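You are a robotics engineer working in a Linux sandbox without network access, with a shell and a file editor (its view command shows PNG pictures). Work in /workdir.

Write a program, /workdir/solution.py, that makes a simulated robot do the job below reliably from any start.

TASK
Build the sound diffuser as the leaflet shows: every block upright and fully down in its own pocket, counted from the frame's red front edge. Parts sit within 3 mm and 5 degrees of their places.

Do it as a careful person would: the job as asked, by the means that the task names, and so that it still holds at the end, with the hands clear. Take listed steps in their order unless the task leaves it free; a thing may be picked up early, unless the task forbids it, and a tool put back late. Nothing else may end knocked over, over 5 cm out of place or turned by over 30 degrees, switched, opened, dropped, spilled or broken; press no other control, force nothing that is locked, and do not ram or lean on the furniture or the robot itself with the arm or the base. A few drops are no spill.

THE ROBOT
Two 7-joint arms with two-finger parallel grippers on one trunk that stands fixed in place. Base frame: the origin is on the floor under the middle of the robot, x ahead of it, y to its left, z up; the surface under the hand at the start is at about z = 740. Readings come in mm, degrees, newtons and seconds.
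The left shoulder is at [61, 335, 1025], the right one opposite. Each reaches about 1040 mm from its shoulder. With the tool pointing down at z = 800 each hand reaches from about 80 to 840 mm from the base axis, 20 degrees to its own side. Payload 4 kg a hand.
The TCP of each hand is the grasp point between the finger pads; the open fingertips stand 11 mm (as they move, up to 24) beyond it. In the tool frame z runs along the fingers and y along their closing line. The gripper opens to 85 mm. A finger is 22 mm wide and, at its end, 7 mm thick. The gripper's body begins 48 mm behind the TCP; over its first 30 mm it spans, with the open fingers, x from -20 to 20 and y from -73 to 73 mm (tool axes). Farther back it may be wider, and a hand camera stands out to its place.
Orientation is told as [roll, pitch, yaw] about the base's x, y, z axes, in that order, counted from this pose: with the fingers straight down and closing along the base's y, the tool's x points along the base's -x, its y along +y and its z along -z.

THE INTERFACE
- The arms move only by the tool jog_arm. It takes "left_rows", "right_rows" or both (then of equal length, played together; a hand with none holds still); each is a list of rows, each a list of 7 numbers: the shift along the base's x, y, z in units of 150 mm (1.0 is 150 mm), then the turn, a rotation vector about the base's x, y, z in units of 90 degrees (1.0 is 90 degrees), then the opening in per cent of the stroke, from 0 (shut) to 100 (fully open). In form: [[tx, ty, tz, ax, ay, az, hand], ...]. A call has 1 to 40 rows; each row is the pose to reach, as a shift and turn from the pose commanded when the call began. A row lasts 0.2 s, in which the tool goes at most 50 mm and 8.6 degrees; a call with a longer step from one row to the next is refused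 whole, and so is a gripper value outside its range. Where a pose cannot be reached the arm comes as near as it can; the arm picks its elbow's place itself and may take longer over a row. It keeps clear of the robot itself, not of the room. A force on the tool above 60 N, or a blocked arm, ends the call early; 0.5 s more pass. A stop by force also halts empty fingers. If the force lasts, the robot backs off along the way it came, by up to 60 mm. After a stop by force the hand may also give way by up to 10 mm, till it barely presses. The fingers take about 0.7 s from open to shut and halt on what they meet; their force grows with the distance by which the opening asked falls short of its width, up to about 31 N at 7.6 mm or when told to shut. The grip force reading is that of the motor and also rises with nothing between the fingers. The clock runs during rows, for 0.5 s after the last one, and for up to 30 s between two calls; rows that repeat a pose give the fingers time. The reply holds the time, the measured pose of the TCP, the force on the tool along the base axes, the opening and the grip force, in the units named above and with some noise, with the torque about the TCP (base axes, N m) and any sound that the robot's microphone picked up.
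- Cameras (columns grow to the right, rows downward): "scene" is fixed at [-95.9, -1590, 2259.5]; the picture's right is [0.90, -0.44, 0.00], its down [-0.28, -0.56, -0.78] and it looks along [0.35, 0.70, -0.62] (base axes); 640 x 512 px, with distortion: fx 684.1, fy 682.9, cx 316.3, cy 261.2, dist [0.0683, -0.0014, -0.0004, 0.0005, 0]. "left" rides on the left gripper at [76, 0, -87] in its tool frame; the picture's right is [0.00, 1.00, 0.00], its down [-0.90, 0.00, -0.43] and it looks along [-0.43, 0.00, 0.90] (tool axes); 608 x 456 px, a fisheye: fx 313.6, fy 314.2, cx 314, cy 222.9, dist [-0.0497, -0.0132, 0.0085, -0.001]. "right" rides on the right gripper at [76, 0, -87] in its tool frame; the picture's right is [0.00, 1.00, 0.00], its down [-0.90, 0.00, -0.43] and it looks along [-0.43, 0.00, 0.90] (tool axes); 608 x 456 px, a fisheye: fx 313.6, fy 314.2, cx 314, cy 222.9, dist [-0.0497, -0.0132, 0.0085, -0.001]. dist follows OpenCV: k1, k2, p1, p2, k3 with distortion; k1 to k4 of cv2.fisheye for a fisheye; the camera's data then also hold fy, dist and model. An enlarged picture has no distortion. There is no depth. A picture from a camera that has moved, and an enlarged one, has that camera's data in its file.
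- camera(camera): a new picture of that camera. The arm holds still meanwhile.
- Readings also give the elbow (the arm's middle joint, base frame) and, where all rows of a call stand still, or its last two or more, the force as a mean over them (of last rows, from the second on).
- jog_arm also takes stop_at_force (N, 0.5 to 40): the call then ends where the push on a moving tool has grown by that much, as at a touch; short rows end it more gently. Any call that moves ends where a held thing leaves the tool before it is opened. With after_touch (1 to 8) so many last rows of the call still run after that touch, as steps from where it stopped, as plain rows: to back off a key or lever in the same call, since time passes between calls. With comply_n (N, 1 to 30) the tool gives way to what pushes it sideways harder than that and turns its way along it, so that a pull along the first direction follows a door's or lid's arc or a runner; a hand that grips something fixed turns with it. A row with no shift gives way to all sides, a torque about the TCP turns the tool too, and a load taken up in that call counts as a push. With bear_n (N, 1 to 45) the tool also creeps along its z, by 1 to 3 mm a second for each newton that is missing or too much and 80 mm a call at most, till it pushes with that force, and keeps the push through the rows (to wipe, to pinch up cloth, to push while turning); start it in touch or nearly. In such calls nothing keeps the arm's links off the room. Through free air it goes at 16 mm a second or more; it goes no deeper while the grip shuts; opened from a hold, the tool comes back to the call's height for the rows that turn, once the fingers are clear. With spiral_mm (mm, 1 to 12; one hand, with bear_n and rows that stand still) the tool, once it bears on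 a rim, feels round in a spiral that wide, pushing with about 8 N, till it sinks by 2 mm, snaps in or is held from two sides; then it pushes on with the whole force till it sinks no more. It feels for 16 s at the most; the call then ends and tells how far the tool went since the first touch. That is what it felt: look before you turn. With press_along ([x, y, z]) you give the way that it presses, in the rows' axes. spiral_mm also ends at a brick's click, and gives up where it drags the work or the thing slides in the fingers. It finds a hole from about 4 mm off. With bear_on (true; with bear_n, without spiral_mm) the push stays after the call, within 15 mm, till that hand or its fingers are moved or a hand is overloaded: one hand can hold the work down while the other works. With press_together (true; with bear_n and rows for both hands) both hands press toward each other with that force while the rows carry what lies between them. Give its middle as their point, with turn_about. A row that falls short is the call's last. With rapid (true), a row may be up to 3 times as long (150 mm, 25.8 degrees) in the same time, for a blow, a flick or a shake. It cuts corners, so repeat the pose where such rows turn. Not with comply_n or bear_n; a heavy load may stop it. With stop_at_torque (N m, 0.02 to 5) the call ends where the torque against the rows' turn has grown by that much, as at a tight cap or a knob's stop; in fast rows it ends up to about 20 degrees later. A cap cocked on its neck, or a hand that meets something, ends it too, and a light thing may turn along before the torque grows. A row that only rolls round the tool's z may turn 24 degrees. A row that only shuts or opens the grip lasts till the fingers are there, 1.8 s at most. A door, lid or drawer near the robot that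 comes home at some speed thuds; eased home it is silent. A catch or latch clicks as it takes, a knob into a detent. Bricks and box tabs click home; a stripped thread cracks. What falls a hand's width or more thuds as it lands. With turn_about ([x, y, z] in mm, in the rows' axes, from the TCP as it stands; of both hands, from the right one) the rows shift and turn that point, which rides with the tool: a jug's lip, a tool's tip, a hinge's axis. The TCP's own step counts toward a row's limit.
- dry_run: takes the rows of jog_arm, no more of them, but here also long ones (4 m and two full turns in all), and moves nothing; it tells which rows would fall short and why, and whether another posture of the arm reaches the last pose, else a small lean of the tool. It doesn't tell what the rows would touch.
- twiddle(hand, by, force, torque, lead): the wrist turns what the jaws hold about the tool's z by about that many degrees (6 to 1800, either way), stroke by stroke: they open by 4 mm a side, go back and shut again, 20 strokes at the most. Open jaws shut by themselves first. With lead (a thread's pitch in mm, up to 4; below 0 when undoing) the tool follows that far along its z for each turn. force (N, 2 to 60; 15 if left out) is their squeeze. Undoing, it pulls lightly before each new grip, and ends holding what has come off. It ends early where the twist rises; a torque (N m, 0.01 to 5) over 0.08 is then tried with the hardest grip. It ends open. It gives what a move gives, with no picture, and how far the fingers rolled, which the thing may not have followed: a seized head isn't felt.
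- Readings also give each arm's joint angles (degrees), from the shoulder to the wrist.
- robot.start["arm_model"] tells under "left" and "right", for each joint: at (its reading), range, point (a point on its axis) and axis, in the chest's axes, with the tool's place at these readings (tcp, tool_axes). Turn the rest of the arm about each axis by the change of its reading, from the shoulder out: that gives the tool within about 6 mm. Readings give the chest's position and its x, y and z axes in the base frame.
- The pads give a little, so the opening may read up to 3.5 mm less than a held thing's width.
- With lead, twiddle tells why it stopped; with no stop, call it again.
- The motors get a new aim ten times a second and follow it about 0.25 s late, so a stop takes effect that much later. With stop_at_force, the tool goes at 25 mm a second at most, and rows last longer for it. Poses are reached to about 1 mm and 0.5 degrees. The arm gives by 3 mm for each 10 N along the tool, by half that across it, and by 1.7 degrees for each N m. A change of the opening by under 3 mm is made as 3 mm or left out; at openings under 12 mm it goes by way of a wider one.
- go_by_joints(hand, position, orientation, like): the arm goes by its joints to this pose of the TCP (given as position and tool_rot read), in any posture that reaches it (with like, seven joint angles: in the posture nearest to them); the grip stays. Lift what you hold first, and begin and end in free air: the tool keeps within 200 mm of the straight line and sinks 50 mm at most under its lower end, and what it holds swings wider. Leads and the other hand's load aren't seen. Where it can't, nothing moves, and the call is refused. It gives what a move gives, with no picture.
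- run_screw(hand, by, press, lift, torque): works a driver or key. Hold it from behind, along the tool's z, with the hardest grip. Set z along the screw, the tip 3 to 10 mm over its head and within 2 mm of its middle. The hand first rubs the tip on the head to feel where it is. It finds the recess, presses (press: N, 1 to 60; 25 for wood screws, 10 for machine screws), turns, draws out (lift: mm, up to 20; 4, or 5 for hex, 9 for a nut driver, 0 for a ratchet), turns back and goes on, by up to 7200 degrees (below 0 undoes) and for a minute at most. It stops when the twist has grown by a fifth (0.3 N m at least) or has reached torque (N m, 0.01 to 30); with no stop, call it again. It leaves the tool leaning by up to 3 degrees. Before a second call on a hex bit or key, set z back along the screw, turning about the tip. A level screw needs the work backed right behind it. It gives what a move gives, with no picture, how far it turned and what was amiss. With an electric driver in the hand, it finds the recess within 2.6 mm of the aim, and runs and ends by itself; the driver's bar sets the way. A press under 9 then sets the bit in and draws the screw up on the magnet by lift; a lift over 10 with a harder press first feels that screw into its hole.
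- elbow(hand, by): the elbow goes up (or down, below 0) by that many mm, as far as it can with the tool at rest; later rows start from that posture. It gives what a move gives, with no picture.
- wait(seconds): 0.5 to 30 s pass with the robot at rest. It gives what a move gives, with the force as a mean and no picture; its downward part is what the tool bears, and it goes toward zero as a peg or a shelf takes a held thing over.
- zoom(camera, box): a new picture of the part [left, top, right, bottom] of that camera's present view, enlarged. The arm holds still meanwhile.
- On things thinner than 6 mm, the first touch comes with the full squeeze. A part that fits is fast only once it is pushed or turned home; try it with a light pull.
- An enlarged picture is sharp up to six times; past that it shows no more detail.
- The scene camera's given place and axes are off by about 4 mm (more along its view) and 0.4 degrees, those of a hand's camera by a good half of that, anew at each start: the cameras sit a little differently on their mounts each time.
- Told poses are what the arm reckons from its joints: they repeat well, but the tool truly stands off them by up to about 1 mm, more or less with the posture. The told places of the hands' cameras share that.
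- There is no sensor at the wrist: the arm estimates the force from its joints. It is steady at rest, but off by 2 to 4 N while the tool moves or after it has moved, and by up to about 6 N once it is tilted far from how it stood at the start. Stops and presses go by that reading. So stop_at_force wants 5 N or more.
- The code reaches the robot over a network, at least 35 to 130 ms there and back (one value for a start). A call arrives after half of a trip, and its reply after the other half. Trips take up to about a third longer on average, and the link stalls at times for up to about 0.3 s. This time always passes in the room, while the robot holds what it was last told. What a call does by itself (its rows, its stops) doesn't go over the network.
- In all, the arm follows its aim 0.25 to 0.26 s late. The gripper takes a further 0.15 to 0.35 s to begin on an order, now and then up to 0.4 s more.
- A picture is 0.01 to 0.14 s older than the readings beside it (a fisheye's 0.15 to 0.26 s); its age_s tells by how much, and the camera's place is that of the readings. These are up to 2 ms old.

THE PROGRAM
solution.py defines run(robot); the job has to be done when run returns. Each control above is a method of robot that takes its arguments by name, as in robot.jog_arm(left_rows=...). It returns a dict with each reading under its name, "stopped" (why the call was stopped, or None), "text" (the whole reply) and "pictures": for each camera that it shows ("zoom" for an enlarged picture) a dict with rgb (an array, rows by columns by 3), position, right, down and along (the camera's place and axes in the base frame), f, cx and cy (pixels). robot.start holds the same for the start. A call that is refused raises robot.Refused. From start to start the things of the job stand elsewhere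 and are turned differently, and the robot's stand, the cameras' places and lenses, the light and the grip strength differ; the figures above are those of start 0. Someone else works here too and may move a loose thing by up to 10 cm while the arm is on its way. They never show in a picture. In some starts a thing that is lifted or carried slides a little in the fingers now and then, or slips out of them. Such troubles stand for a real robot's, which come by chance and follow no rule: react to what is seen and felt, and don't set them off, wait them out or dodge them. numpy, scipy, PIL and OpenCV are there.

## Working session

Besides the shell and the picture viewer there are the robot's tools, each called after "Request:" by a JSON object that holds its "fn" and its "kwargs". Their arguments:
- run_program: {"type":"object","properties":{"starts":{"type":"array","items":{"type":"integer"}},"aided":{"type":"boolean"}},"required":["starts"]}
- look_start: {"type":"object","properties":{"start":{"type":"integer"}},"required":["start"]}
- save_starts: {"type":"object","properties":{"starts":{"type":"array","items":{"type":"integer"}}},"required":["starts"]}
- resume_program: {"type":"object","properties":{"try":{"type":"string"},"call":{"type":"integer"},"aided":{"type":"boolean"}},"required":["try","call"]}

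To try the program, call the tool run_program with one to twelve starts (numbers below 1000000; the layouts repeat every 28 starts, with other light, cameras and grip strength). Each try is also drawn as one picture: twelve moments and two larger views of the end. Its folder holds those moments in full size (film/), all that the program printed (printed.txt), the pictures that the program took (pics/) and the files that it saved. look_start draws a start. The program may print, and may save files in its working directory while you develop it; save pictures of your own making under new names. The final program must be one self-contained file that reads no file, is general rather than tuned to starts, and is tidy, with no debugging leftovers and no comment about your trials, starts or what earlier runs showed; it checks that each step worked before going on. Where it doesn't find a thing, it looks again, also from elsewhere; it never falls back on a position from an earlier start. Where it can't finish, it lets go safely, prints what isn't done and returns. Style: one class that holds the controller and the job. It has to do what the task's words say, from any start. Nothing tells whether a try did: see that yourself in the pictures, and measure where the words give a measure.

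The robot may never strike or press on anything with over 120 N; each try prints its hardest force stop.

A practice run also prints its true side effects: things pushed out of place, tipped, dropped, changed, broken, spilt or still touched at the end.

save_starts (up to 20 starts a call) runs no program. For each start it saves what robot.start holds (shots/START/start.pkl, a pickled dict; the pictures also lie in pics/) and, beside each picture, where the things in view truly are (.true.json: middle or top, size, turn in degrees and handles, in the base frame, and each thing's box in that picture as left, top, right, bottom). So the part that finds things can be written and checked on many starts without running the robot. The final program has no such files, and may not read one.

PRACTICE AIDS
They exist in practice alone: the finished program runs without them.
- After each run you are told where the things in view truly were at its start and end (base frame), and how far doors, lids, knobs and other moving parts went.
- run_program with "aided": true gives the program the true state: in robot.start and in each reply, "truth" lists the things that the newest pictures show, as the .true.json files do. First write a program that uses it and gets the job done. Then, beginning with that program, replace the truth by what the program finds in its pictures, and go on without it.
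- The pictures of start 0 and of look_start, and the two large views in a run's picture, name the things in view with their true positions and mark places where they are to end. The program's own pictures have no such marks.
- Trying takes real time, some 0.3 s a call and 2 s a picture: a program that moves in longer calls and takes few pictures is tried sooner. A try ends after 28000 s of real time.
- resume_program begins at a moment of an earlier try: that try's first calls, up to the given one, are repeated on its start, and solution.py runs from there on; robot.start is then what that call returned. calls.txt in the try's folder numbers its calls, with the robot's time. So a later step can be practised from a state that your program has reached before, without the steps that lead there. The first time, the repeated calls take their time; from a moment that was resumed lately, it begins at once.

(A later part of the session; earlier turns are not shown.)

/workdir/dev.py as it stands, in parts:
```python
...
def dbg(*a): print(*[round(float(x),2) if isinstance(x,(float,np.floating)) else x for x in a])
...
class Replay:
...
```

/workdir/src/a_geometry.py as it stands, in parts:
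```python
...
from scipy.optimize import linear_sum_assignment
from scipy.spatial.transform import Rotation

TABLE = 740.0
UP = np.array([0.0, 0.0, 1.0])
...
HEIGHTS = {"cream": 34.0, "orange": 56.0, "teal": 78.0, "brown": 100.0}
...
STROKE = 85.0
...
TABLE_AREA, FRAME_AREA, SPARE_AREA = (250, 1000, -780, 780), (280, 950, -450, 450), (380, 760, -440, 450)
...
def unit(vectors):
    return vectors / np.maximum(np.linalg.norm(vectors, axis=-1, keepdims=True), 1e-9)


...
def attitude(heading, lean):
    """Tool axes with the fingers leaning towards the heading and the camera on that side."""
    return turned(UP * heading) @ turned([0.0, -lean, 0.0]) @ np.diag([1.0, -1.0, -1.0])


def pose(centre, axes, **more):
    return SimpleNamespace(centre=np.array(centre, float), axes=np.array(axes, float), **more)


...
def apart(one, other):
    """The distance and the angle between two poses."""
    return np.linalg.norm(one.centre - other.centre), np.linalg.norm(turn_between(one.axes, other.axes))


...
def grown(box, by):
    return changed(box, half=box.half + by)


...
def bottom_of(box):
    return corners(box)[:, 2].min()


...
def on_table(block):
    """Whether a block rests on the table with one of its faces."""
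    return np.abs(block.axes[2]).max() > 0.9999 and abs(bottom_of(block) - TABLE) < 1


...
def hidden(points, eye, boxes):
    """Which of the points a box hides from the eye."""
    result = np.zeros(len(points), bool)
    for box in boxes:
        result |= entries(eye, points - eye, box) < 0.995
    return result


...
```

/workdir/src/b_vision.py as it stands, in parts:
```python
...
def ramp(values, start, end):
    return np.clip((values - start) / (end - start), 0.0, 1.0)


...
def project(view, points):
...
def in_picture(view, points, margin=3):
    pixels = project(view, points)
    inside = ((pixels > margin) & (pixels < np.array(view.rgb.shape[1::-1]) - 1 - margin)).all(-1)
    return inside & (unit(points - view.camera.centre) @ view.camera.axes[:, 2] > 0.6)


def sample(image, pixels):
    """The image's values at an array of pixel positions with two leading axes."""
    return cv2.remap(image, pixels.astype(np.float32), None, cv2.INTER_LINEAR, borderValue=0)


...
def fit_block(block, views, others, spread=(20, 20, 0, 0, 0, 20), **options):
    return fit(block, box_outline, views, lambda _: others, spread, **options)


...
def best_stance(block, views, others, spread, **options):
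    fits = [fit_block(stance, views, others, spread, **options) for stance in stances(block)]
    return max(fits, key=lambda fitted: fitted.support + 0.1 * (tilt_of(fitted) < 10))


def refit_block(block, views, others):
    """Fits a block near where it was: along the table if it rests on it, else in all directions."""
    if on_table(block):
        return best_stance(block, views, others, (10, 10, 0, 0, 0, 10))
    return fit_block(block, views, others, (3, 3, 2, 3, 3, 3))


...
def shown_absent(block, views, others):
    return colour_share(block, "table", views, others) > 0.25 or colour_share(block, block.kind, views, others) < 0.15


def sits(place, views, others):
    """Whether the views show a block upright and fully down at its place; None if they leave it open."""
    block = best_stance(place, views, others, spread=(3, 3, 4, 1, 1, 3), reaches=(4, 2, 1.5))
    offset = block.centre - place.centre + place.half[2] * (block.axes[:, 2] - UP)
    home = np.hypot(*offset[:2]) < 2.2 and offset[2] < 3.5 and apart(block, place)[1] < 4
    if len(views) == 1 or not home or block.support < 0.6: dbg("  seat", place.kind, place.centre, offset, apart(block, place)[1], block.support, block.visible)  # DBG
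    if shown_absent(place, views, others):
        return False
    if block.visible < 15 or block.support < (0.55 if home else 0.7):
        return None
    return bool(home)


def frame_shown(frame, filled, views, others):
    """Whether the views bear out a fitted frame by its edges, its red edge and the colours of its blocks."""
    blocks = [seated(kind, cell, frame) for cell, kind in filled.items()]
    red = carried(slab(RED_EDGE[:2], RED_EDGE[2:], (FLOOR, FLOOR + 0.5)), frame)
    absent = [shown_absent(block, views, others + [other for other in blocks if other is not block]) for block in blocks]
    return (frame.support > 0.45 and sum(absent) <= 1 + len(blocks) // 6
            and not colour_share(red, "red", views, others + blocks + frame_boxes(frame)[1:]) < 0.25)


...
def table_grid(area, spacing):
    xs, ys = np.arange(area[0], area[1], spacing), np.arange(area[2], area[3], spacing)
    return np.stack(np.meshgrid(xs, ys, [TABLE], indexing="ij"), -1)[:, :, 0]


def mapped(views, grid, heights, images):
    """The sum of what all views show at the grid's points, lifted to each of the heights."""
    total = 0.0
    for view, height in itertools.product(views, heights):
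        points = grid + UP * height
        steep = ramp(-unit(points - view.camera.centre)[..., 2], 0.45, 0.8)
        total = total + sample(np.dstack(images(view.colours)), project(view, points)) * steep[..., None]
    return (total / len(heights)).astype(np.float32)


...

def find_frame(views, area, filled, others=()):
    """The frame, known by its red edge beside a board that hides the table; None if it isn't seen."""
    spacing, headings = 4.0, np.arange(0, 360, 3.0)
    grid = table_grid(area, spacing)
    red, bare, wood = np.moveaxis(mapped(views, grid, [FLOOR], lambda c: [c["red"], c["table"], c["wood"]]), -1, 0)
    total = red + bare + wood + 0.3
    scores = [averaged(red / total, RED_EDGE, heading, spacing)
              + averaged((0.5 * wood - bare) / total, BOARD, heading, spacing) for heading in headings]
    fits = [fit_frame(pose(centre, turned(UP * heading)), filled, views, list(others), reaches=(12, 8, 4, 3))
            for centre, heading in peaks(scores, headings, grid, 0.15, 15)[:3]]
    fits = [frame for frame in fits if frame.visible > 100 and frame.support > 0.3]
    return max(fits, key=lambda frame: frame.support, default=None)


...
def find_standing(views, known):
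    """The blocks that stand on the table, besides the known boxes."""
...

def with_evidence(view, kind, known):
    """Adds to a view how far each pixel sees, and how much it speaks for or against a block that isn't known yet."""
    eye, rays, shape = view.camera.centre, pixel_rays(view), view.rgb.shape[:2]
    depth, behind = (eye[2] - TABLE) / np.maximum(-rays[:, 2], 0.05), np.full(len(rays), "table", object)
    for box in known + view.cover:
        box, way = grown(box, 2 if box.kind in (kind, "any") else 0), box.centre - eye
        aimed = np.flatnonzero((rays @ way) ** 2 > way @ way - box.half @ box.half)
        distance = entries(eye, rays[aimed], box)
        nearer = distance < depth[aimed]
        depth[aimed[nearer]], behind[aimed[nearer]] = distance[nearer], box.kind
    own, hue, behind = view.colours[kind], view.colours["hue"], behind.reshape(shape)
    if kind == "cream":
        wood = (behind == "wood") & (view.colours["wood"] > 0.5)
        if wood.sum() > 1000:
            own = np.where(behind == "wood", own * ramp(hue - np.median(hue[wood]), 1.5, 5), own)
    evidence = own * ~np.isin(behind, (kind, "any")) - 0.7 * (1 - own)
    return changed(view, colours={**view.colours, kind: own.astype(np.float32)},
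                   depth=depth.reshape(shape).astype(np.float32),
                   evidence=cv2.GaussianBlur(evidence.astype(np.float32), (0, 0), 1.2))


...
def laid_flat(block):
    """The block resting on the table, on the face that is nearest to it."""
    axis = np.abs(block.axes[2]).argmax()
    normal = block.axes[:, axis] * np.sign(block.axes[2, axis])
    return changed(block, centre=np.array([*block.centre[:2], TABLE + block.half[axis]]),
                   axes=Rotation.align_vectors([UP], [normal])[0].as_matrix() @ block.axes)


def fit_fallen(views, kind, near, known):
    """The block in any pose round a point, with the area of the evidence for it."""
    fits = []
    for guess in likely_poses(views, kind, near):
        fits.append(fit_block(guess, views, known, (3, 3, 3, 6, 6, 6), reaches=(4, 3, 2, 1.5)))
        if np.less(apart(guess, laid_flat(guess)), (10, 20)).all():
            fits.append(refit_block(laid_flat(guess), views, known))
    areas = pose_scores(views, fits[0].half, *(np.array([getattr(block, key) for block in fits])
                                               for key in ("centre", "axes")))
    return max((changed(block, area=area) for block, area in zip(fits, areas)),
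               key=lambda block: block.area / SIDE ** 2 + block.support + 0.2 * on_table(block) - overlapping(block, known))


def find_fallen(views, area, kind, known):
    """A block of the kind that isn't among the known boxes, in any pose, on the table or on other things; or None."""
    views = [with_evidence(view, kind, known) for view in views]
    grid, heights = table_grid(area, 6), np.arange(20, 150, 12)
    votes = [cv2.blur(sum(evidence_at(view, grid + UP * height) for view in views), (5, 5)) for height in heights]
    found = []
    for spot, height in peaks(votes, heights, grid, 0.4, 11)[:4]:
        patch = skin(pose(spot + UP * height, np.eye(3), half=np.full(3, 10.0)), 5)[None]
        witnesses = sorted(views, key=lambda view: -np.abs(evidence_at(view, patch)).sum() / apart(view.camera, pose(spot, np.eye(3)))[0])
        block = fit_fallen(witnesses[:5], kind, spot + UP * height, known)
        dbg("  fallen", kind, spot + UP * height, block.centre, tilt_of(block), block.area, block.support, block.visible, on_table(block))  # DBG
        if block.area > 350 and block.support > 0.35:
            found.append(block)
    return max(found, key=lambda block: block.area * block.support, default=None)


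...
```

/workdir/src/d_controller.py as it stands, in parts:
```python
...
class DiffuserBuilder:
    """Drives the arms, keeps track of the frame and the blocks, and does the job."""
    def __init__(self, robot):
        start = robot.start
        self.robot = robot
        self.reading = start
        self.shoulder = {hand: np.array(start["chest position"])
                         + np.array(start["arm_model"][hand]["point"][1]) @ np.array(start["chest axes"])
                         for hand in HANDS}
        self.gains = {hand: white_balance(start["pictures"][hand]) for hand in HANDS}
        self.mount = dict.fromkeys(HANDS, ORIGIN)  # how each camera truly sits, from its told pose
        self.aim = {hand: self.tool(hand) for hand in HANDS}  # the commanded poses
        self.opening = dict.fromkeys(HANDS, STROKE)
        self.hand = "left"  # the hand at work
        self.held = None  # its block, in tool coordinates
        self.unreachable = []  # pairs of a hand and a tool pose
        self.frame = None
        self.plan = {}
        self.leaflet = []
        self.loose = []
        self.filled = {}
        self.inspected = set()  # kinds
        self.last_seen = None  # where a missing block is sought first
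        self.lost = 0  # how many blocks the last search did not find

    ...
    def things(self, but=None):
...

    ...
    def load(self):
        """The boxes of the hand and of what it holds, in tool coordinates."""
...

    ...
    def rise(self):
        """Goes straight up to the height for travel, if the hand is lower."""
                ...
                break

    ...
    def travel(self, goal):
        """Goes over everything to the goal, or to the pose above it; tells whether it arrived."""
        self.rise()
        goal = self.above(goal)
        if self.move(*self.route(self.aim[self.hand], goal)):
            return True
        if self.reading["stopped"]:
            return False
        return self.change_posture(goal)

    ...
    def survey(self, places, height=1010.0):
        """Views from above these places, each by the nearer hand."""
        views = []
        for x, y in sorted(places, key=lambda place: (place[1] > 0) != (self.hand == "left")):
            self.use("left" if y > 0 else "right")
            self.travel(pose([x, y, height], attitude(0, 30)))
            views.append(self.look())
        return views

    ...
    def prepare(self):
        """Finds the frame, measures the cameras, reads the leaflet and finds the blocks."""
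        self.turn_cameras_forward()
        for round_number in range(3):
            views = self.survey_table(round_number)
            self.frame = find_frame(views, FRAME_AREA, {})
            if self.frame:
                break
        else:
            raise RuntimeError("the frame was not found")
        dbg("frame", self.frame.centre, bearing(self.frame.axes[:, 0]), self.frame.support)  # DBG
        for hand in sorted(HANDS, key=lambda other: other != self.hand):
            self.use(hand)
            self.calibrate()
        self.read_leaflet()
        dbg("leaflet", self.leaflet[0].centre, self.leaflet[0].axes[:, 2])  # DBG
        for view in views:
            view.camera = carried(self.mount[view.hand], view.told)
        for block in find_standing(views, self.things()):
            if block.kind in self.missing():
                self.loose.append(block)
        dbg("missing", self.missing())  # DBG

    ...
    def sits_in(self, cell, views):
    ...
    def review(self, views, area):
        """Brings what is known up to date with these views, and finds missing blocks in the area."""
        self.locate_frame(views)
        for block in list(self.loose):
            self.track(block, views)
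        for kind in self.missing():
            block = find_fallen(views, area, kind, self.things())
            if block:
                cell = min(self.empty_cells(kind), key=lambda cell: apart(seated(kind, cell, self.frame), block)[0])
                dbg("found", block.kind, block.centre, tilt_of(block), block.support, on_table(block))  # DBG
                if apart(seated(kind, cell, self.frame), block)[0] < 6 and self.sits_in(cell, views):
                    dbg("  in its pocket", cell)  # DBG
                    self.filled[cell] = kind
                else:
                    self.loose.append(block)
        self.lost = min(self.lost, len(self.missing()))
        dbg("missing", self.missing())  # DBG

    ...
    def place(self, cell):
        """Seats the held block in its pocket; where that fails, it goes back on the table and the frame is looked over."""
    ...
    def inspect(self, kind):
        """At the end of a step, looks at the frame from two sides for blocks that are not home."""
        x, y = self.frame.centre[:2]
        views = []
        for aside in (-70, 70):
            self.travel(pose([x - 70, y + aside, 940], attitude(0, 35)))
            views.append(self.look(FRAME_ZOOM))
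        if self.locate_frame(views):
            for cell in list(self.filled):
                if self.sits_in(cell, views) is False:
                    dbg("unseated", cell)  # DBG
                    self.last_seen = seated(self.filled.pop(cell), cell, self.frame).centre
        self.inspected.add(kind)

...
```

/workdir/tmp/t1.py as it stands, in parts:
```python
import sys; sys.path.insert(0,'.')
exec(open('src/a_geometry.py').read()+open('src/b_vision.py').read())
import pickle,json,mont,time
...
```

View /workdir/tmp/m.png

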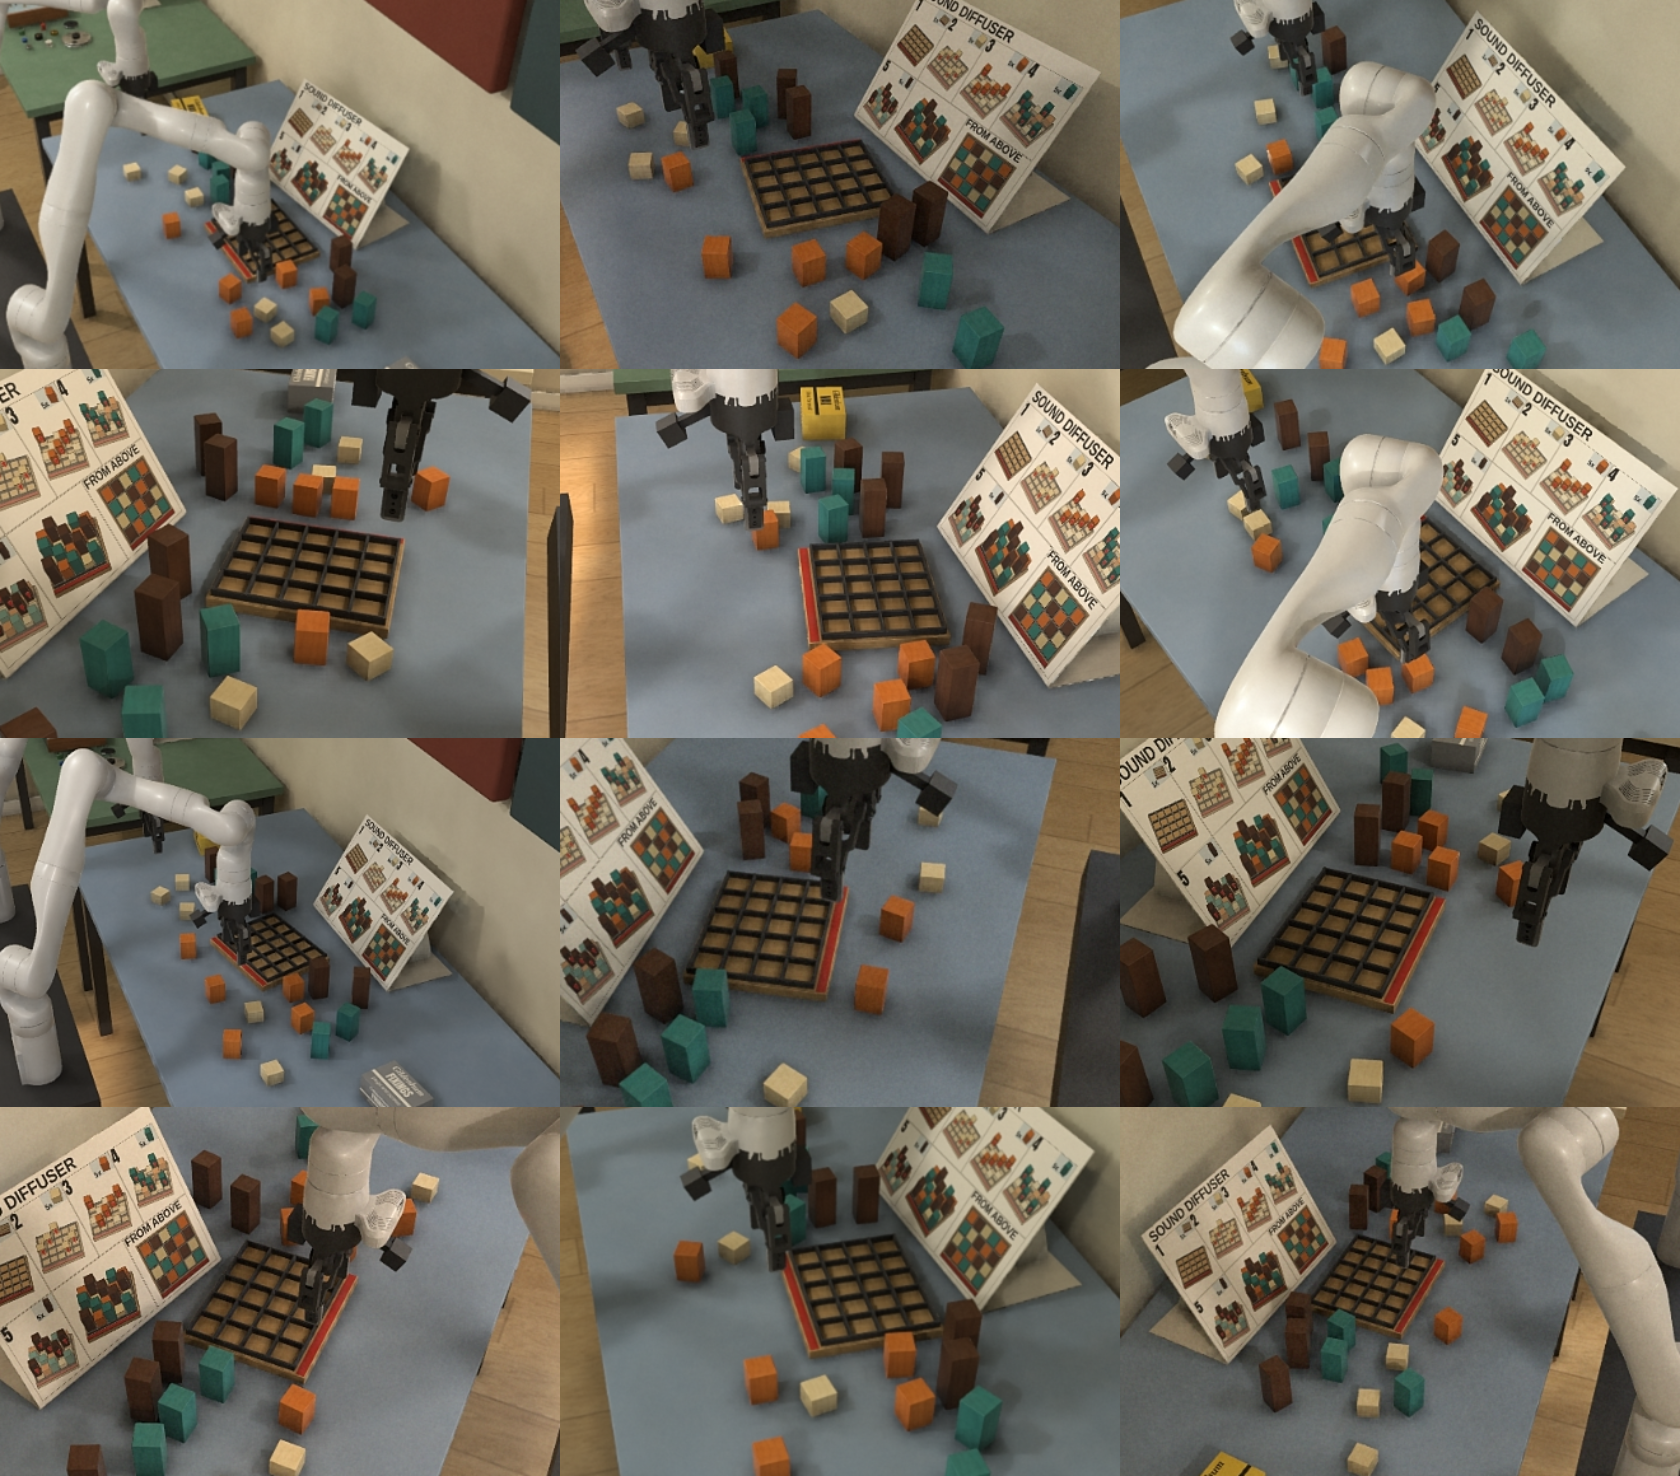

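```bash
cd /workdir && ls runs | paste -s | fold -w 200; python3 - <<'EOF'
def sub(path, old, new, count=1):
    s=open(path).read(); assert s.count(old)>=1, (path, old); open(path,'w').write(s.replace(old,new,count))
def between(path, a, b, new):
    s=open(path).read(); i=s.index(a); j=s.index(b,i) if b else len(s); open(path,'w').write(s[:i]+new+s[j:])
A='src/a_geometry.py'; B='src/b_vision.py'; C='src/c_planning.py'; D='src/d_controller.py'
sub(A,'from scipy.spatial.transform','from scipy.spatial import ConvexHull\nfrom scipy.spatial.transform')
sub(B,'def find_frame(','''def table_borders(views):
    """The sides of the table's top as far as it was seen, each as an outward normal and an offset."""
    grid = table_grid(TABLE_AREA, 10)
    bare, seen = np.moveaxis(mapped(views, grid, [0], lambda c: [c["table"], c["any"]]), -1, 0)
    top = cv2.morphologyEx(np.uint8(bare > 0.7 * seen + 0.02), cv2.MORPH_OPEN, np.ones((7, 7), np.uint8))
    return ConvexHull(grid[top > 0][:, :2]).equations


def find_frame(''')
sub(B,'def with_evidence(view, kind, known):','def with_evidence(view, kind, known, borders):')
sub(B,'''    depth, behind = (eye[2] - TABLE) / np.maximum(-rays[:, 2], 0.05), np.full(len(rays), "table", object)
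''','''    depth = (eye[2] - TABLE) / np.maximum(-rays[:, 2], 0.05)
    beyond = ((eye + depth[:, None] * rays)[:, :2] @ borders[:, :2].T + borders[:, 2]).max(1) > 0
    behind = np.where(beyond, "any", "table").astype(object)
''')
sub(B,'def find_fallen(views, area, kind, known):','def find_fallen(views, area, kind, known, borders):')
sub(B,'with_evidence(view, kind, known) for','with_evidence(view, kind, known, borders) for')
sub(D,'find_fallen(views, area, kind, self.things())','find_fallen(views, area, kind, self.things(), self.borders)')
sub(D,'''        for block in find_standing(''','''        self.borders = table_borders(views)
        for block in find_standing(''')
sub(D,'''        self.frame = None
''','''        self.borders = None  # of the table
        self.frame = None
''')
between(B,'def sits(','def frame_shown(','''def sits(place, views, others):
    """Whether the views show a block upright and fully down at its place; None if they leave it open."""
    home = fit_block(place, views, others, (0.7, 0.7, 0.7, 0.1, 0.1, 1.5), reaches=(2, 1.5))
    free = best_stance(place, views, others, (4, 4, 4, 4, 4, 4), reaches=(6, 4, 2, 1.5))
    offsets = [block.centre - place.centre + place.half[2] * (block.axes[:, 2] - UP) for block in (home, free)]
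    home_off, free_off = (np.hypot(*offset[:2]) > 2.2 or offset[2] > 3.5 for offset in offsets)
    if len(views) == 1 or home_off or home.support < 0.6 or free_off: dbg("  seat", place.kind, offsets[0], home.support, home.visible, "free", offsets[1], apart(free, place)[1], free.support)  # DBG
    if shown_absent(place, views, others) or free_off and free.visible > 25 and free.support > max(0.75, home.support + 0.2):
        return False
    return True if home.visible > 15 and home.support > 0.5 and not home_off else None


''')
sub(D,'''                if self.sits_in(cell, views) is False:
''','''                home = self.sits_in(cell, views)
                if home is False or home is None and self.plan[cell] == kind:
''')
EOF
cat > tmp/t21.py <<'EOF'
exec(open('/workdir/dev.py').read())
run=sys.argv[1]
L=load(run,60)
b=DiffuserBuilder(Replay(L))
keep={}
_tb=table_borders
def table_borders(views): keep['v']=views; return _tb(views)
dbg0=dbg; dbg=lambda *a:None
b.prepare(); dbg=dbg0; print()
vs=keep['v']
for kind in HEIGHTS:
    cand=[x for x in b.loose if x.kind==kind]
    x=max(cand,key=lambda x:abs(x.centre[1]))
    t0=time.time(); f=find_fallen(vs,TABLE_AREA,kind,b.things(but=x),b.borders); print(kind,'removed',x.centre,'found',f and f.centre,round(time.time()-t0))
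    f=find_fallen(vs,TABLE_AREA,kind,b.things(),b.borders); print(kind,'none missing ->',f and f.centre)
grid=table_grid(TABLE_AREA,3)
tot=0;w=0
for v in vs:
    st=ramp(-unit(grid-v.camera.centre)[...,2],0.45,0.8)[...,None]**3*in_picture(v,grid)[...,None]+1e-6
    tot=tot+sample(v.rgb,project(v,grid))*st; w=w+st
im=np.uint8(np.clip(tot/w,0,255)); out=(grid[...,:2]@b.borders[:,:2].T+b.borders[:,2]).max(-1)>0
im[out,2]=255
cv2.imwrite(f'tmp/top_{run}.png',im[::-1,::-1,::-1])
EOF
(python3 tmp/t21.py 009_start3 > tmp/o1.txt 2>&1 &  python3 tmp/t21.py 009_start1 > tmp/o2.txt 2>&1; wait); cut -c1-150 tmp/o1.txt tmp/o2.txt; python3 -c "
import cv2,numpy as np; cv2.imwrite('/workdir/tmp/m.png',np.hstack([cv2.imread(f'/workdir/tmp/top_009_start{s}.png') for s in (3,1)]))"
```

```text
002_start3	003_start1	003_start3	004_start2	005_start2	006_start2	007_start2	008_start2	009_start0	009_start1	009_start3	009_start4
[6][8][10][12][15][17][19][21][23][25][28][30][34][36][39][41][43][45]
  fallen cream [ 526. -528.  772.] [ 520.   -525.34  757.  ] 0.0 1250.77 0.96 131 True
  fallen cream [ 826. -264.  760.] [ 851.01 -252.54  757.  ] 0.0 512.27 0.25 49 True
  fallen cream [874. 144. 760.] [918.7  117.11 760.  ] 90.0 452.3 0.27 42 True
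  fallen cream [ 886. -258.  760.] [ 851.43 -252.63  757.  ] 0.0 508.91 0.27 49 True
cream removed [ 520.01 -525.35  757.  ] found [ 520.   -525.34  757.  ] 13
  fallen cream [ 826. -264.  760.] [ 851.01 -252.54  757.  ] 0.0 512.27 0.25 49 True
  fallen cream [874. 144. 760.] [918.7  117.11 760.  ] 90.0 452.3 0.27 42 True
  fallen cream [ 886. -258.  760.] [ 851.43 -252.63  757.  ] 0.0 508.91 0.27 49 True
  fallen cream [ 886. -252.  760.] [ 852.58 -252.79  757.  ] 0.0 507.01 0.22 49 True
cream none missing -> None
orange removed [ 363.74 -410.8   768.  ] found None 4
orange none missing -> None
  fallen teal [ 592. -564.  772.] [ 593.23 -571.25  778.22] 0.43 1941.91 0.94 144 True
teal removed [ 593.09 -570.99  779.  ] found [ 593.23 -571.25  778.22] 6
teal none missing -> None
  fallen brown [ 748. -408.  796.] [ 748.8  -405.39  790.  ] 0.0 1919.25 0.84 153 True
brown removed [ 748.81 -405.41  790.  ] found [ 748.8  -405.39  790.  ] 3
brown none missing -> None
[6][8][10][12][15][17][19][21][23][25][28][30][34][36][39][41][43][45]
  fallen cream [ 520. -576.  760.] [ 514.12 -581.6   757.  ] 0.0 1057.3 0.85 107 True
cream removed [ 514.13 -581.6   757.  ] found [ 514.12 -581.6   757.  ] 5
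cream none missing -> None
  fallen orange [ 538. -432.  784.] [ 532.27 -429.85  768.  ] 0.0 1055.07 0.91 132 True
orange removed [ 532.27 -429.85  768.  ] found [ 532.27 -429.85  768.  ] 6
orange none missing -> None
  fallen teal [ 730. -564.  772.] [ 732.85 -563.26  778.34] 0.07 2520.24 0.91 185 True
  fallen teal [ 706. -456.  880.] [ 701.3  -472.67  865.64] 14.7 130.75 0.17 129 False
teal removed [ 732.52 -562.81  779.  ] found [ 732.85 -563.26  778.34] 8
teal none missing -> None
  fallen brown [ 760. -336.  760.] [ 755.7  -341.76  790.  ] 0.0 2002.64 0.87 194 True
brown removed [ 755.69 -341.76  790.  ] found [ 755.7  -341.76  790.  ] 7
brown none missing -> None
```

View /workdir/tmp/m.png

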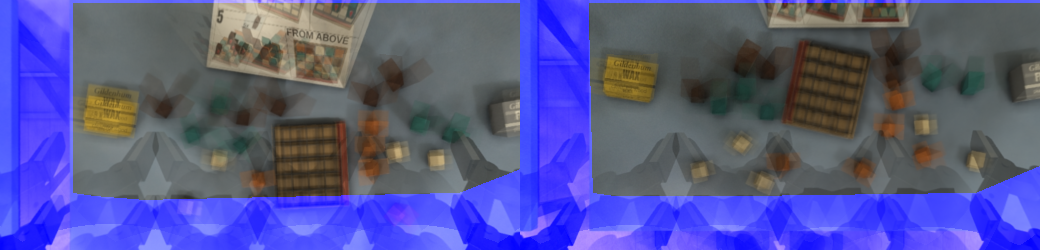

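```bash
cd /workdir && python3 - <<'EOF'
def sub(path, old, new, count=1):
    s=open(path).read(); assert s.count(old)>=1, (path, old); open(path,'w').write(s.replace(old,new,count))
def between(path, a, b, new):
    s=open(path).read(); i=s.index(a); j=s.index(b,i) if b else len(s); open(path,'w').write(s[:i]+new+s[j:])
A='src/a_geometry.py'; B='src/b_vision.py'; C='src/c_planning.py'; D='src/d_controller.py'
between(B,'def table_borders(','def find_frame(','''def table_borders(views):
    """The sides of the table's top as far as it was seen, each as an outward normal and an offset."""
    grid, votes = table_grid(TABLE_AREA, 10), 0.0
    for view in views:
        clear = ~hidden(grid.reshape(-1, 3), view.camera.centre, [grown(box, 3) for box in view.cover])
        votes = votes + mapped([view], grid, [0], lambda c: [c["table"] - 0.4 * c["any"]]) * clear.reshape(grid.shape[:2])
    count, parts = cv2.connectedComponents(cv2.morphologyEx(np.uint8(votes > 0.02), cv2.MORPH_OPEN, np.ones((3, 3))))
    return ConvexHull(grid[parts == max(range(1, count), key=lambda part: (parts == part).sum())][:, :2]).equations


''')
sub(B,'''        total = total + sample(np.dstack(images(view.colours)), project(view, points)) * steep[..., None]''','''        total = total + sample(np.dstack(images(view.colours)), project(view, points)) * steep[..., None]''')
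s=open(B).read()
s=s.replace('''votes = votes + mapped([view], grid, [0], lambda c: [c["table"] - 0.4 * c["any"]]) * clear.reshape(grid.shape[:2])''','''bare, seen = np.moveaxis(mapped([view], grid, [0], lambda c: [c["table"], c["any"]]), -1, 0)
        votes = votes + (bare - 0.4 * seen) * clear.reshape(bare.shape)''')
open(B,'w').write(s)
sub(D,'''            self.travel(pose([x, y, height], attitude(0, 30)))
''','''            self.rise()
            self.opening[self.hand] = STROKE
            self.travel(pose([x, y, height], attitude(0, 30)))
''')
sub(B,'''        if np.less(apart(guess, laid_flat(guess)), (10, 20)).all():
            fits.append(refit_block(laid_flat(guess), views, known))
''','''        if np.less(apart(fits[-1], laid_flat(fits[-1])), (10, 20)).all():
            fits.append(refit_block(laid_flat(fits[-1]), views, known))
        if np.less(apart(fits[-1], laid_flat(fits[-1])), (2, 2)).all() and not on_table(fits[-1]): dbg("??", fits[-1].centre)  # DBG
''')
sub(A,'''    return np.abs(block.axes[2]).max() > 0.9999 and abs(bottom_of(block) - TABLE) < 1
''','''    return np.abs(block.axes[2]).max() > 0.99999 and abs(bottom_of(block) - TABLE) < 0.1
''')
sub(B,'''        if np.less(apart(fits[-1], laid_flat(fits[-1])), (2, 2)).all() and not on_table(fits[-1]): dbg("??", fits[-1].centre)  # DBG
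''','')
sub(B,'block.area > 350 and block.support > 0.35','block.area > 350 and block.support > 0.4')
EOF
(python3 tmp/t21.py 009_start3 > tmp/o1.txt 2>&1 &  python3 tmp/t21.py 009_start4 > tmp/o2.txt 2>&1; wait); cut -c1-150 tmp/o1.txt tmp/o2.txt | grep -v "^  fallen.* 0\.[12][0-9]* "; python3 -c "
import cv2,numpy as np; cv2.imwrite('/workdir/tmp/m.png',np.hstack([cv2.imread(f'/workdir/tmp/top_009_start{s}.png') for s in (3,4)]))"
```

```text
[6][8][10][12][15][17][19][21][23][25][28][30][34][36][39][41][43][45]
  fallen cream [ 526. -528.  772.] [ 520.01 -525.34  757.  ] 0.0 1250.52 0.96 131 True
cream removed [ 520.01 -525.35  757.  ] found [ 520.01 -525.34  757.  ] 13
cream none missing -> None
  fallen orange [ 364. -414.  784.] [ 363.73 -410.78  768.  ] 0.0 532.16 0.83 71 True
  fallen orange [ 388. -348.  868.] [ 374.28 -336.8   880.15] 21.21 138.65 0.34 23 False
orange removed [ 363.74 -410.8   768.  ] found [ 363.73 -410.78  768.  ] 7
orange none missing -> None
  fallen teal [ 592. -564.  772.] [ 593.09 -571.    779.  ] 0.0 1972.06 0.91 144 True
teal removed [ 593.09 -570.99  779.  ] found [ 593.09 -571.    779.  ] 6
teal none missing -> None
  fallen brown [ 748. -408.  796.] [ 748.8  -405.38  790.  ] 0.0 1907.87 0.84 153 True
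brown removed [ 748.81 -405.41  790.  ] found [ 748.8  -405.38  790.  ] 4
brown none missing -> None
[6][8][10][12][15][17][19][21][23][25][28][30][33][35][38][40][42][44][46][48]
  fallen cream [616. 474. 772.] [619.   474.79 757.  ] 0.0 1303.19 0.8 129 True
  fallen cream [ 952. -186.  760.] [ 942.95 -173.78  757.  ] 0.0 185.69 0.38 21 True
cream removed [618.98 474.81 757.  ] found [619.   474.79 757.  ] 11
  fallen cream [ 952. -186.  760.] [ 942.95 -173.78  757.  ] 0.0 185.69 0.38 21 True
cream none missing -> None
  fallen orange [ 496. -288.  760.] [ 494.93 -282.47  768.  ] 0.0 985.32 0.72 145 True
orange removed [ 494.94 -282.45  768.  ] found [ 494.93 -282.47  768.  ] 5
orange none missing -> None
  fallen teal [628. 396. 772.] [624.64 397.92 779.  ] 0.0 2318.32 0.81 193 True
teal removed [624.64 397.92 779.  ] found [624.64 397.92 779.  ] 7
teal none missing -> None
  fallen brown [694. 378. 796.] [687.39 377.28 790.  ] 0.0 1689.62 0.85 193 True
brown removed [687.39 377.35 790.  ] found [687.39 377.28 790.  ] 6
brown none missing -> None
```

View /workdir/tmp/m.png

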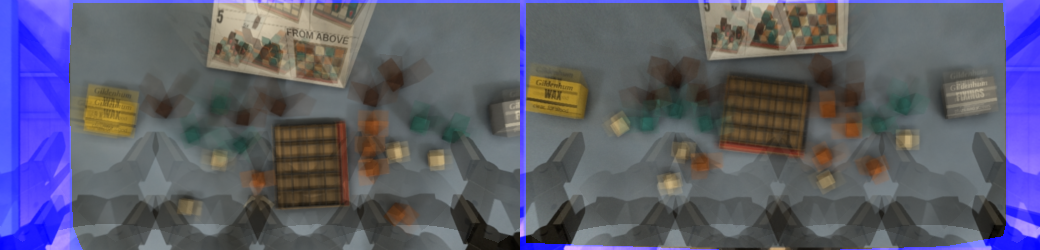

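```bash
cd /workdir && ls && wc -l src/*.py && cat build.py && cat src/z_dev.py && cat src/a_geometry.py
```

```text
build.py
dev.py
mont.py
pics
probe_lib.py
runs
shots
solution.py
src
src_v1
start0
tmp
  223 src/a_geometry.py
  574 src/b_vision.py
   80 src/c_planning.py
  700 src/d_controller.py
   37 src/z_dev.py
 1614 total
import sys,re
parts=['a_geometry','b_vision','c_planning','d_controller']
def source(dev):
    s=''.join(open(f'/workdir/src/{p}.py').read() for p in parts)
    if not dev: s=''.join(l for l in s.splitlines(True) if not l.rstrip().endswith('# DBG'))
    return s
if __name__=='__main__':
    dev=len(sys.argv)>1
    s=source(dev)
    if dev:
        s+=open('/workdir/src/z_dev.py').read()
        for f in sys.argv[2:]: s+='\n'+open(f).read()
    open('/workdir/solution.py','w').write(s); compile(s,'solution.py','exec'); print(len(s.splitlines()),'lines')


# ---- development wrapper
import pickle, traceback, time
np.set_printoptions(suppress=True, precision=2, linewidth=200)
_LOG = open("debug.txt", "w")
LIMIT, SEARCHES = 1300, 8
_COUNT = {"search": 0}
def dbg(*a):
    if a[0] == "missing": _COUNT["search"] += 1
    print(*[round(float(x), 2) if isinstance(x, (float, np.floating)) else x for x in a], file=_LOG, flush=True)
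class _Proxy:
    def __init__(s, robot):
        s._r = robot; s.start = robot.start; s.Refused = robot.Refused; s.f = open("log.pkl", "wb"); s.n = 0
        s._put("start", {}, robot.start)
    def _put(s, name, kw, r):
        r = dict(r)
        if r.get("pictures"):
            r["pictures"] = {k: {**p, "rgb": cv2.imencode(".png", p["rgb"])[1]} for k, p in r["pictures"].items()}
        pickle.dump((name, kw, r), s.f); s.f.flush()
    def __getattr__(s, name):
        def call(**kw):
            s.n += 1
            try: r = getattr(s._r, name)(**kw)
            except s.Refused as e:
                s._put(name, kw, {"refused": str(e)}); raise
            s._put(name, kw, r)
            if r.get("clock", 0) > LIMIT or _COUNT["search"] > SEARCHES: raise SystemError("dev limit")
            if name in ("camera", "zoom"): _LOG.write(f"[{s.n}]")
            return r
        return call
def run(robot):
    t0 = time.time()
    b = DiffuserBuilder(_Proxy(robot))
    try: b.run()
    except Exception: dbg(traceback.format_exc()); print(traceback.format_exc()[-600:])
    print("clock", b.reading["clock"], "real", round(time.time() - t0))
"""Builds the sound diffuser that the leaflet shows.

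Lengths are in mm and angles in degrees, in the robot's base frame unless a name says otherwise.
"""
import functools
import itertools
from collections import Counter
from contextlib import suppress
from types import SimpleNamespace

import cv2
import numpy as np
from scipy.ndimage import gaussian_filter1d, maximum_filter
from scipy.optimize import linear_sum_assignment
from scipy.spatial import ConvexHull
from scipy.spatial.transform import Rotation

TABLE = 740.0
UP = np.array([0.0, 0.0, 1.0])

# The kit. The kinds are listed in the order of the leaflet's steps.
HEIGHTS = {"cream": 34.0, "orange": 56.0, "teal": 78.0, "brown": 100.0}
SIDE = 40.0
ROUNDING = 0.9
GLARE = 0.27  # a face seen under a smaller cosine mirrors the room and loses its colour
COLUMNS, ROWS = 5, 4
CELLS = list(itertools.product(range(COLUMNS), range(ROWS)))
PITCH = 46.0
POCKET = 41.2
FLOOR, SHOULDER, RIM = 18.0, 28.0, 30.0  # of a pocket, above the table
BOARD = (-123.0, 123.0, -114.0, 100.0)  # left, right, front, back, from the middle of the grid
RED_EDGE = (-121.5, 121.5, -112.5, -97.5)
LEAFLET = ((-345, 95), (-95, 245), (-8, 8))  # rightward, upward and outward from the middle of its plan

# The robot.
HANDS = {"left": 1, "right": -1}
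TOOL_AT_ZERO = np.diag([-1.0, 1.0, -1.0])
STROKE = 85.0
WRIST = 309.5  # from the TCP
LOW_ELBOW = 1230.0
PARKING = np.array([380.0, 520.0, 1020.0])  # of the left hand
FRAME_ZOOM, LEAFLET_ZOOM = [144, 20, 484, 360], [154, 0, 474, 240]
GRIP_ZOOM, POCKET_ZOOM = [184, 120, 444, 380], [164, 70, 464, 370]

# The work. Areas are given as least and greatest x, then y.
TABLE_AREA, FRAME_AREA, SPARE_AREA = (250, 1000, -780, 780), (280, 950, -450, 450), (380, 760, -440, 450)
HANDY = np.array([480.0, 0.0, TABLE])  # where both hands work with ease
LEANS = (18, 25, 33, 40, 46, 52, 8, -10, -38, -46)  # of the fingers, from the block's axis
PICK_OPENINGS, ROUGH_OPENINGS, RELEASE = (62.0, 54.0, 48.0), (72.0, 62.0, 54.0, 48.0), 52.0
HEADROOM = 18.0
OVER_RIM = RIM - FLOOR + 5  # how far above its seat a block is lined up
TOUCH = 9.0  # newtons
NUDGES = ((0, 0), (0, 0), (1.3, 0), (-1.3, 0), (0, 1.3), (0, -1.3))  # aims tried at a pocket, ahead and to the left
MOVES = 90  # at the most, for the whole job


# ---------------------------------------------------------------- geometry

def turned(vector):
    return Rotation.from_rotvec(vector, degrees=True).as_matrix()


def turn_between(start, end):
    return Rotation.from_matrix(end @ start.T).as_rotvec(degrees=True)


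def unit(vectors):
    return vectors / np.maximum(np.linalg.norm(vectors, axis=-1, keepdims=True), 1e-9)


def wrapped(angle):
    return (angle + 180.0) % 360.0 - 180.0


def bearing(vector):
    return np.degrees(np.arctan2(vector[1], vector[0]))


def level(heading):
    return np.array([np.cos(np.radians(heading)), np.sin(np.radians(heading)), 0.0])


def attitude(heading, lean):
    """Tool axes with the fingers leaning towards the heading and the camera on that side."""
    return turned(UP * heading) @ turned([0.0, -lean, 0.0]) @ np.diag([1.0, -1.0, -1.0])


def pose(centre, axes, **more):
    return SimpleNamespace(centre=np.array(centre, float), axes=np.array(axes, float), **more)


ORIGIN = pose(np.zeros(3), np.eye(3))


def changed(thing, **changes):
    return SimpleNamespace(**{**vars(thing), **changes})


def shifted(thing, by):
    return changed(thing, centre=thing.centre + by)


def apart(one, other):
    """The distance and the angle between two poses."""
    return np.linalg.norm(one.centre - other.centre), np.linalg.norm(turn_between(one.axes, other.axes))


def carried(thing, by):
    """A thing given in the coordinates of a pose, in the coordinates which that pose is given in."""
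    return changed(thing, centre=by.centre + by.axes @ thing.centre, axes=by.axes @ thing.axes)


def relative(thing, to):
    return changed(thing, centre=(thing.centre - to.centre) @ to.axes, axes=to.axes.T @ thing.axes)


def slab(*spans, kind="any"):
    """A box along its owner's axes, from three (low, high) pairs."""
    spans = np.array(spans, float)
    return pose(spans.mean(1), np.eye(3), half=np.abs(spans[:, 1] - spans[:, 0]) / 2, kind=kind)


def grown(box, by):
    return changed(box, half=box.half + by)


def block_at(kind, centre, axes):
    return pose(centre, axes, half=np.array([SIDE, SIDE, HEIGHTS[kind]]) / 2, kind=kind)


def corners(box):
    return box.centre + (np.array(list(itertools.product((-1, 1), repeat=3))) * box.half) @ box.axes.T


def top_of(box):
    return corners(box)[:, 2].max()


def bottom_of(box):
    return corners(box)[:, 2].min()


def tilt_of(block):
    return np.degrees(np.arccos(min(1.0, abs(block.axes[2, 2]))))


def on_table(block):
    """Whether a block rests on the table with one of its faces."""
    return np.abs(block.axes[2]).max() > 0.99999 and abs(bottom_of(block) - TABLE) < 0.1


def skin(box, spacing):
    """Points all over the faces of a box."""
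    steps = [np.linspace(-1, 1, int(np.ceil(2 * half / spacing)) + 1) for half in box.half]
    grid = np.stack(np.meshgrid(*steps), -1).reshape(-1, 3)
    return box.centre + (grid[np.abs(grid).max(1) == 1] * box.half) @ box.axes.T


def clearance(points, boxes):
    """The least distance of the points from the boxes, below zero where one lies inside."""
    least = 1000.0
    for box in boxes:
        out = np.abs((points - box.centre) @ box.axes) - box.half
        least = min(least, (np.linalg.norm(np.maximum(out, 0), axis=1) + np.minimum(out.max(1), 0)).min())
    return least


def entries(eye, rays, box):
    """After how many of their lengths rays from the eye enter a box; infinite for those that miss it."""
    origin, steps = (eye - box.centre) @ box.axes, rays @ box.axes
    steps = np.where(np.abs(steps) < 1e-9, 1e-9, steps)
    low, high = (-box.half - origin) / steps, (box.half - origin) / steps
    enter, leave = np.minimum(low, high).max(1), np.maximum(low, high).min(1)
    return np.where((enter < leave) & (leave > 0), enter, np.inf)


def hidden(points, eye, boxes):
    """Which of the points a box hides from the eye."""
    result = np.zeros(len(points), bool)
    for box in boxes:
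        result |= entries(eye, points - eye, box) < 0.995
    return result


def pocket_middle(cell):
    """The middle of a pocket's floor in the frame's coordinates; row 0 lies at the red edge."""
    return np.array([(cell[0] - (COLUMNS - 1) / 2) * PITCH, (cell[1] - (ROWS - 1) / 2) * PITCH, FLOOR])


def seated(kind, cell, frame):
    return carried(block_at(kind, pocket_middle(cell) + UP * HEIGHTS[kind] / 2, np.eye(3)), frame)


def frame_boxes(frame):
    """The board and the grid of walls."""
    wide, deep = COLUMNS * PITCH - POCKET / 2 - PITCH * 2, ROWS * PITCH - POCKET / 2 - PITCH * 1.5
    return [carried(slab(BOARD[:2], BOARD[2:], (0, FLOOR), kind="wood"), frame),
            carried(slab((-wide, wide), (-deep, deep), (0, RIM), kind="wood"), frame)]


def fingertip(opening):
    """How far the fingertips stand beyond the TCP; the fingers swing on links."""
    return np.sqrt(57.15 ** 2 - (opening / 2 - 4.9) ** 2) - 32.7


def finger_boxes(opening):
    tip, inner = fingertip(opening), opening / 2
    boxes = [slab((-20, 20), (-46, 46), (-100, -58))]
    for side in (-1, 1):
        boxes += [slab((-11, 11), (side * inner, side * (inner + 9)), (tip - 37, tip)),
                  slab((-14, 14), (side * (inner + 1), side * (inner + 17)), (tip - 46, tip - 33)),
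                  slab((-14, 14), (side * inner, side * (inner + 32)), (tip - 58, tip - 43)),
                  slab((-20, 20), (side * min(inner, 14), side * (59 + inner / 3)), (-95, tip - 54))]
    return boxes


def hand_boxes(opening):
    """The fingers, the wrist, the box at its back and the two camera housings, in tool coordinates."""
    return finger_boxes(opening) + [
        slab((-39, 39), (-39, 39), (-220, -82)), slab((-57, -30), (-14, 14), (-120, -79)),
        slab((35, 100), (-14, 14), (-125, -82)), slab((35, 78), (-46, 46), (-180, -122))]
```

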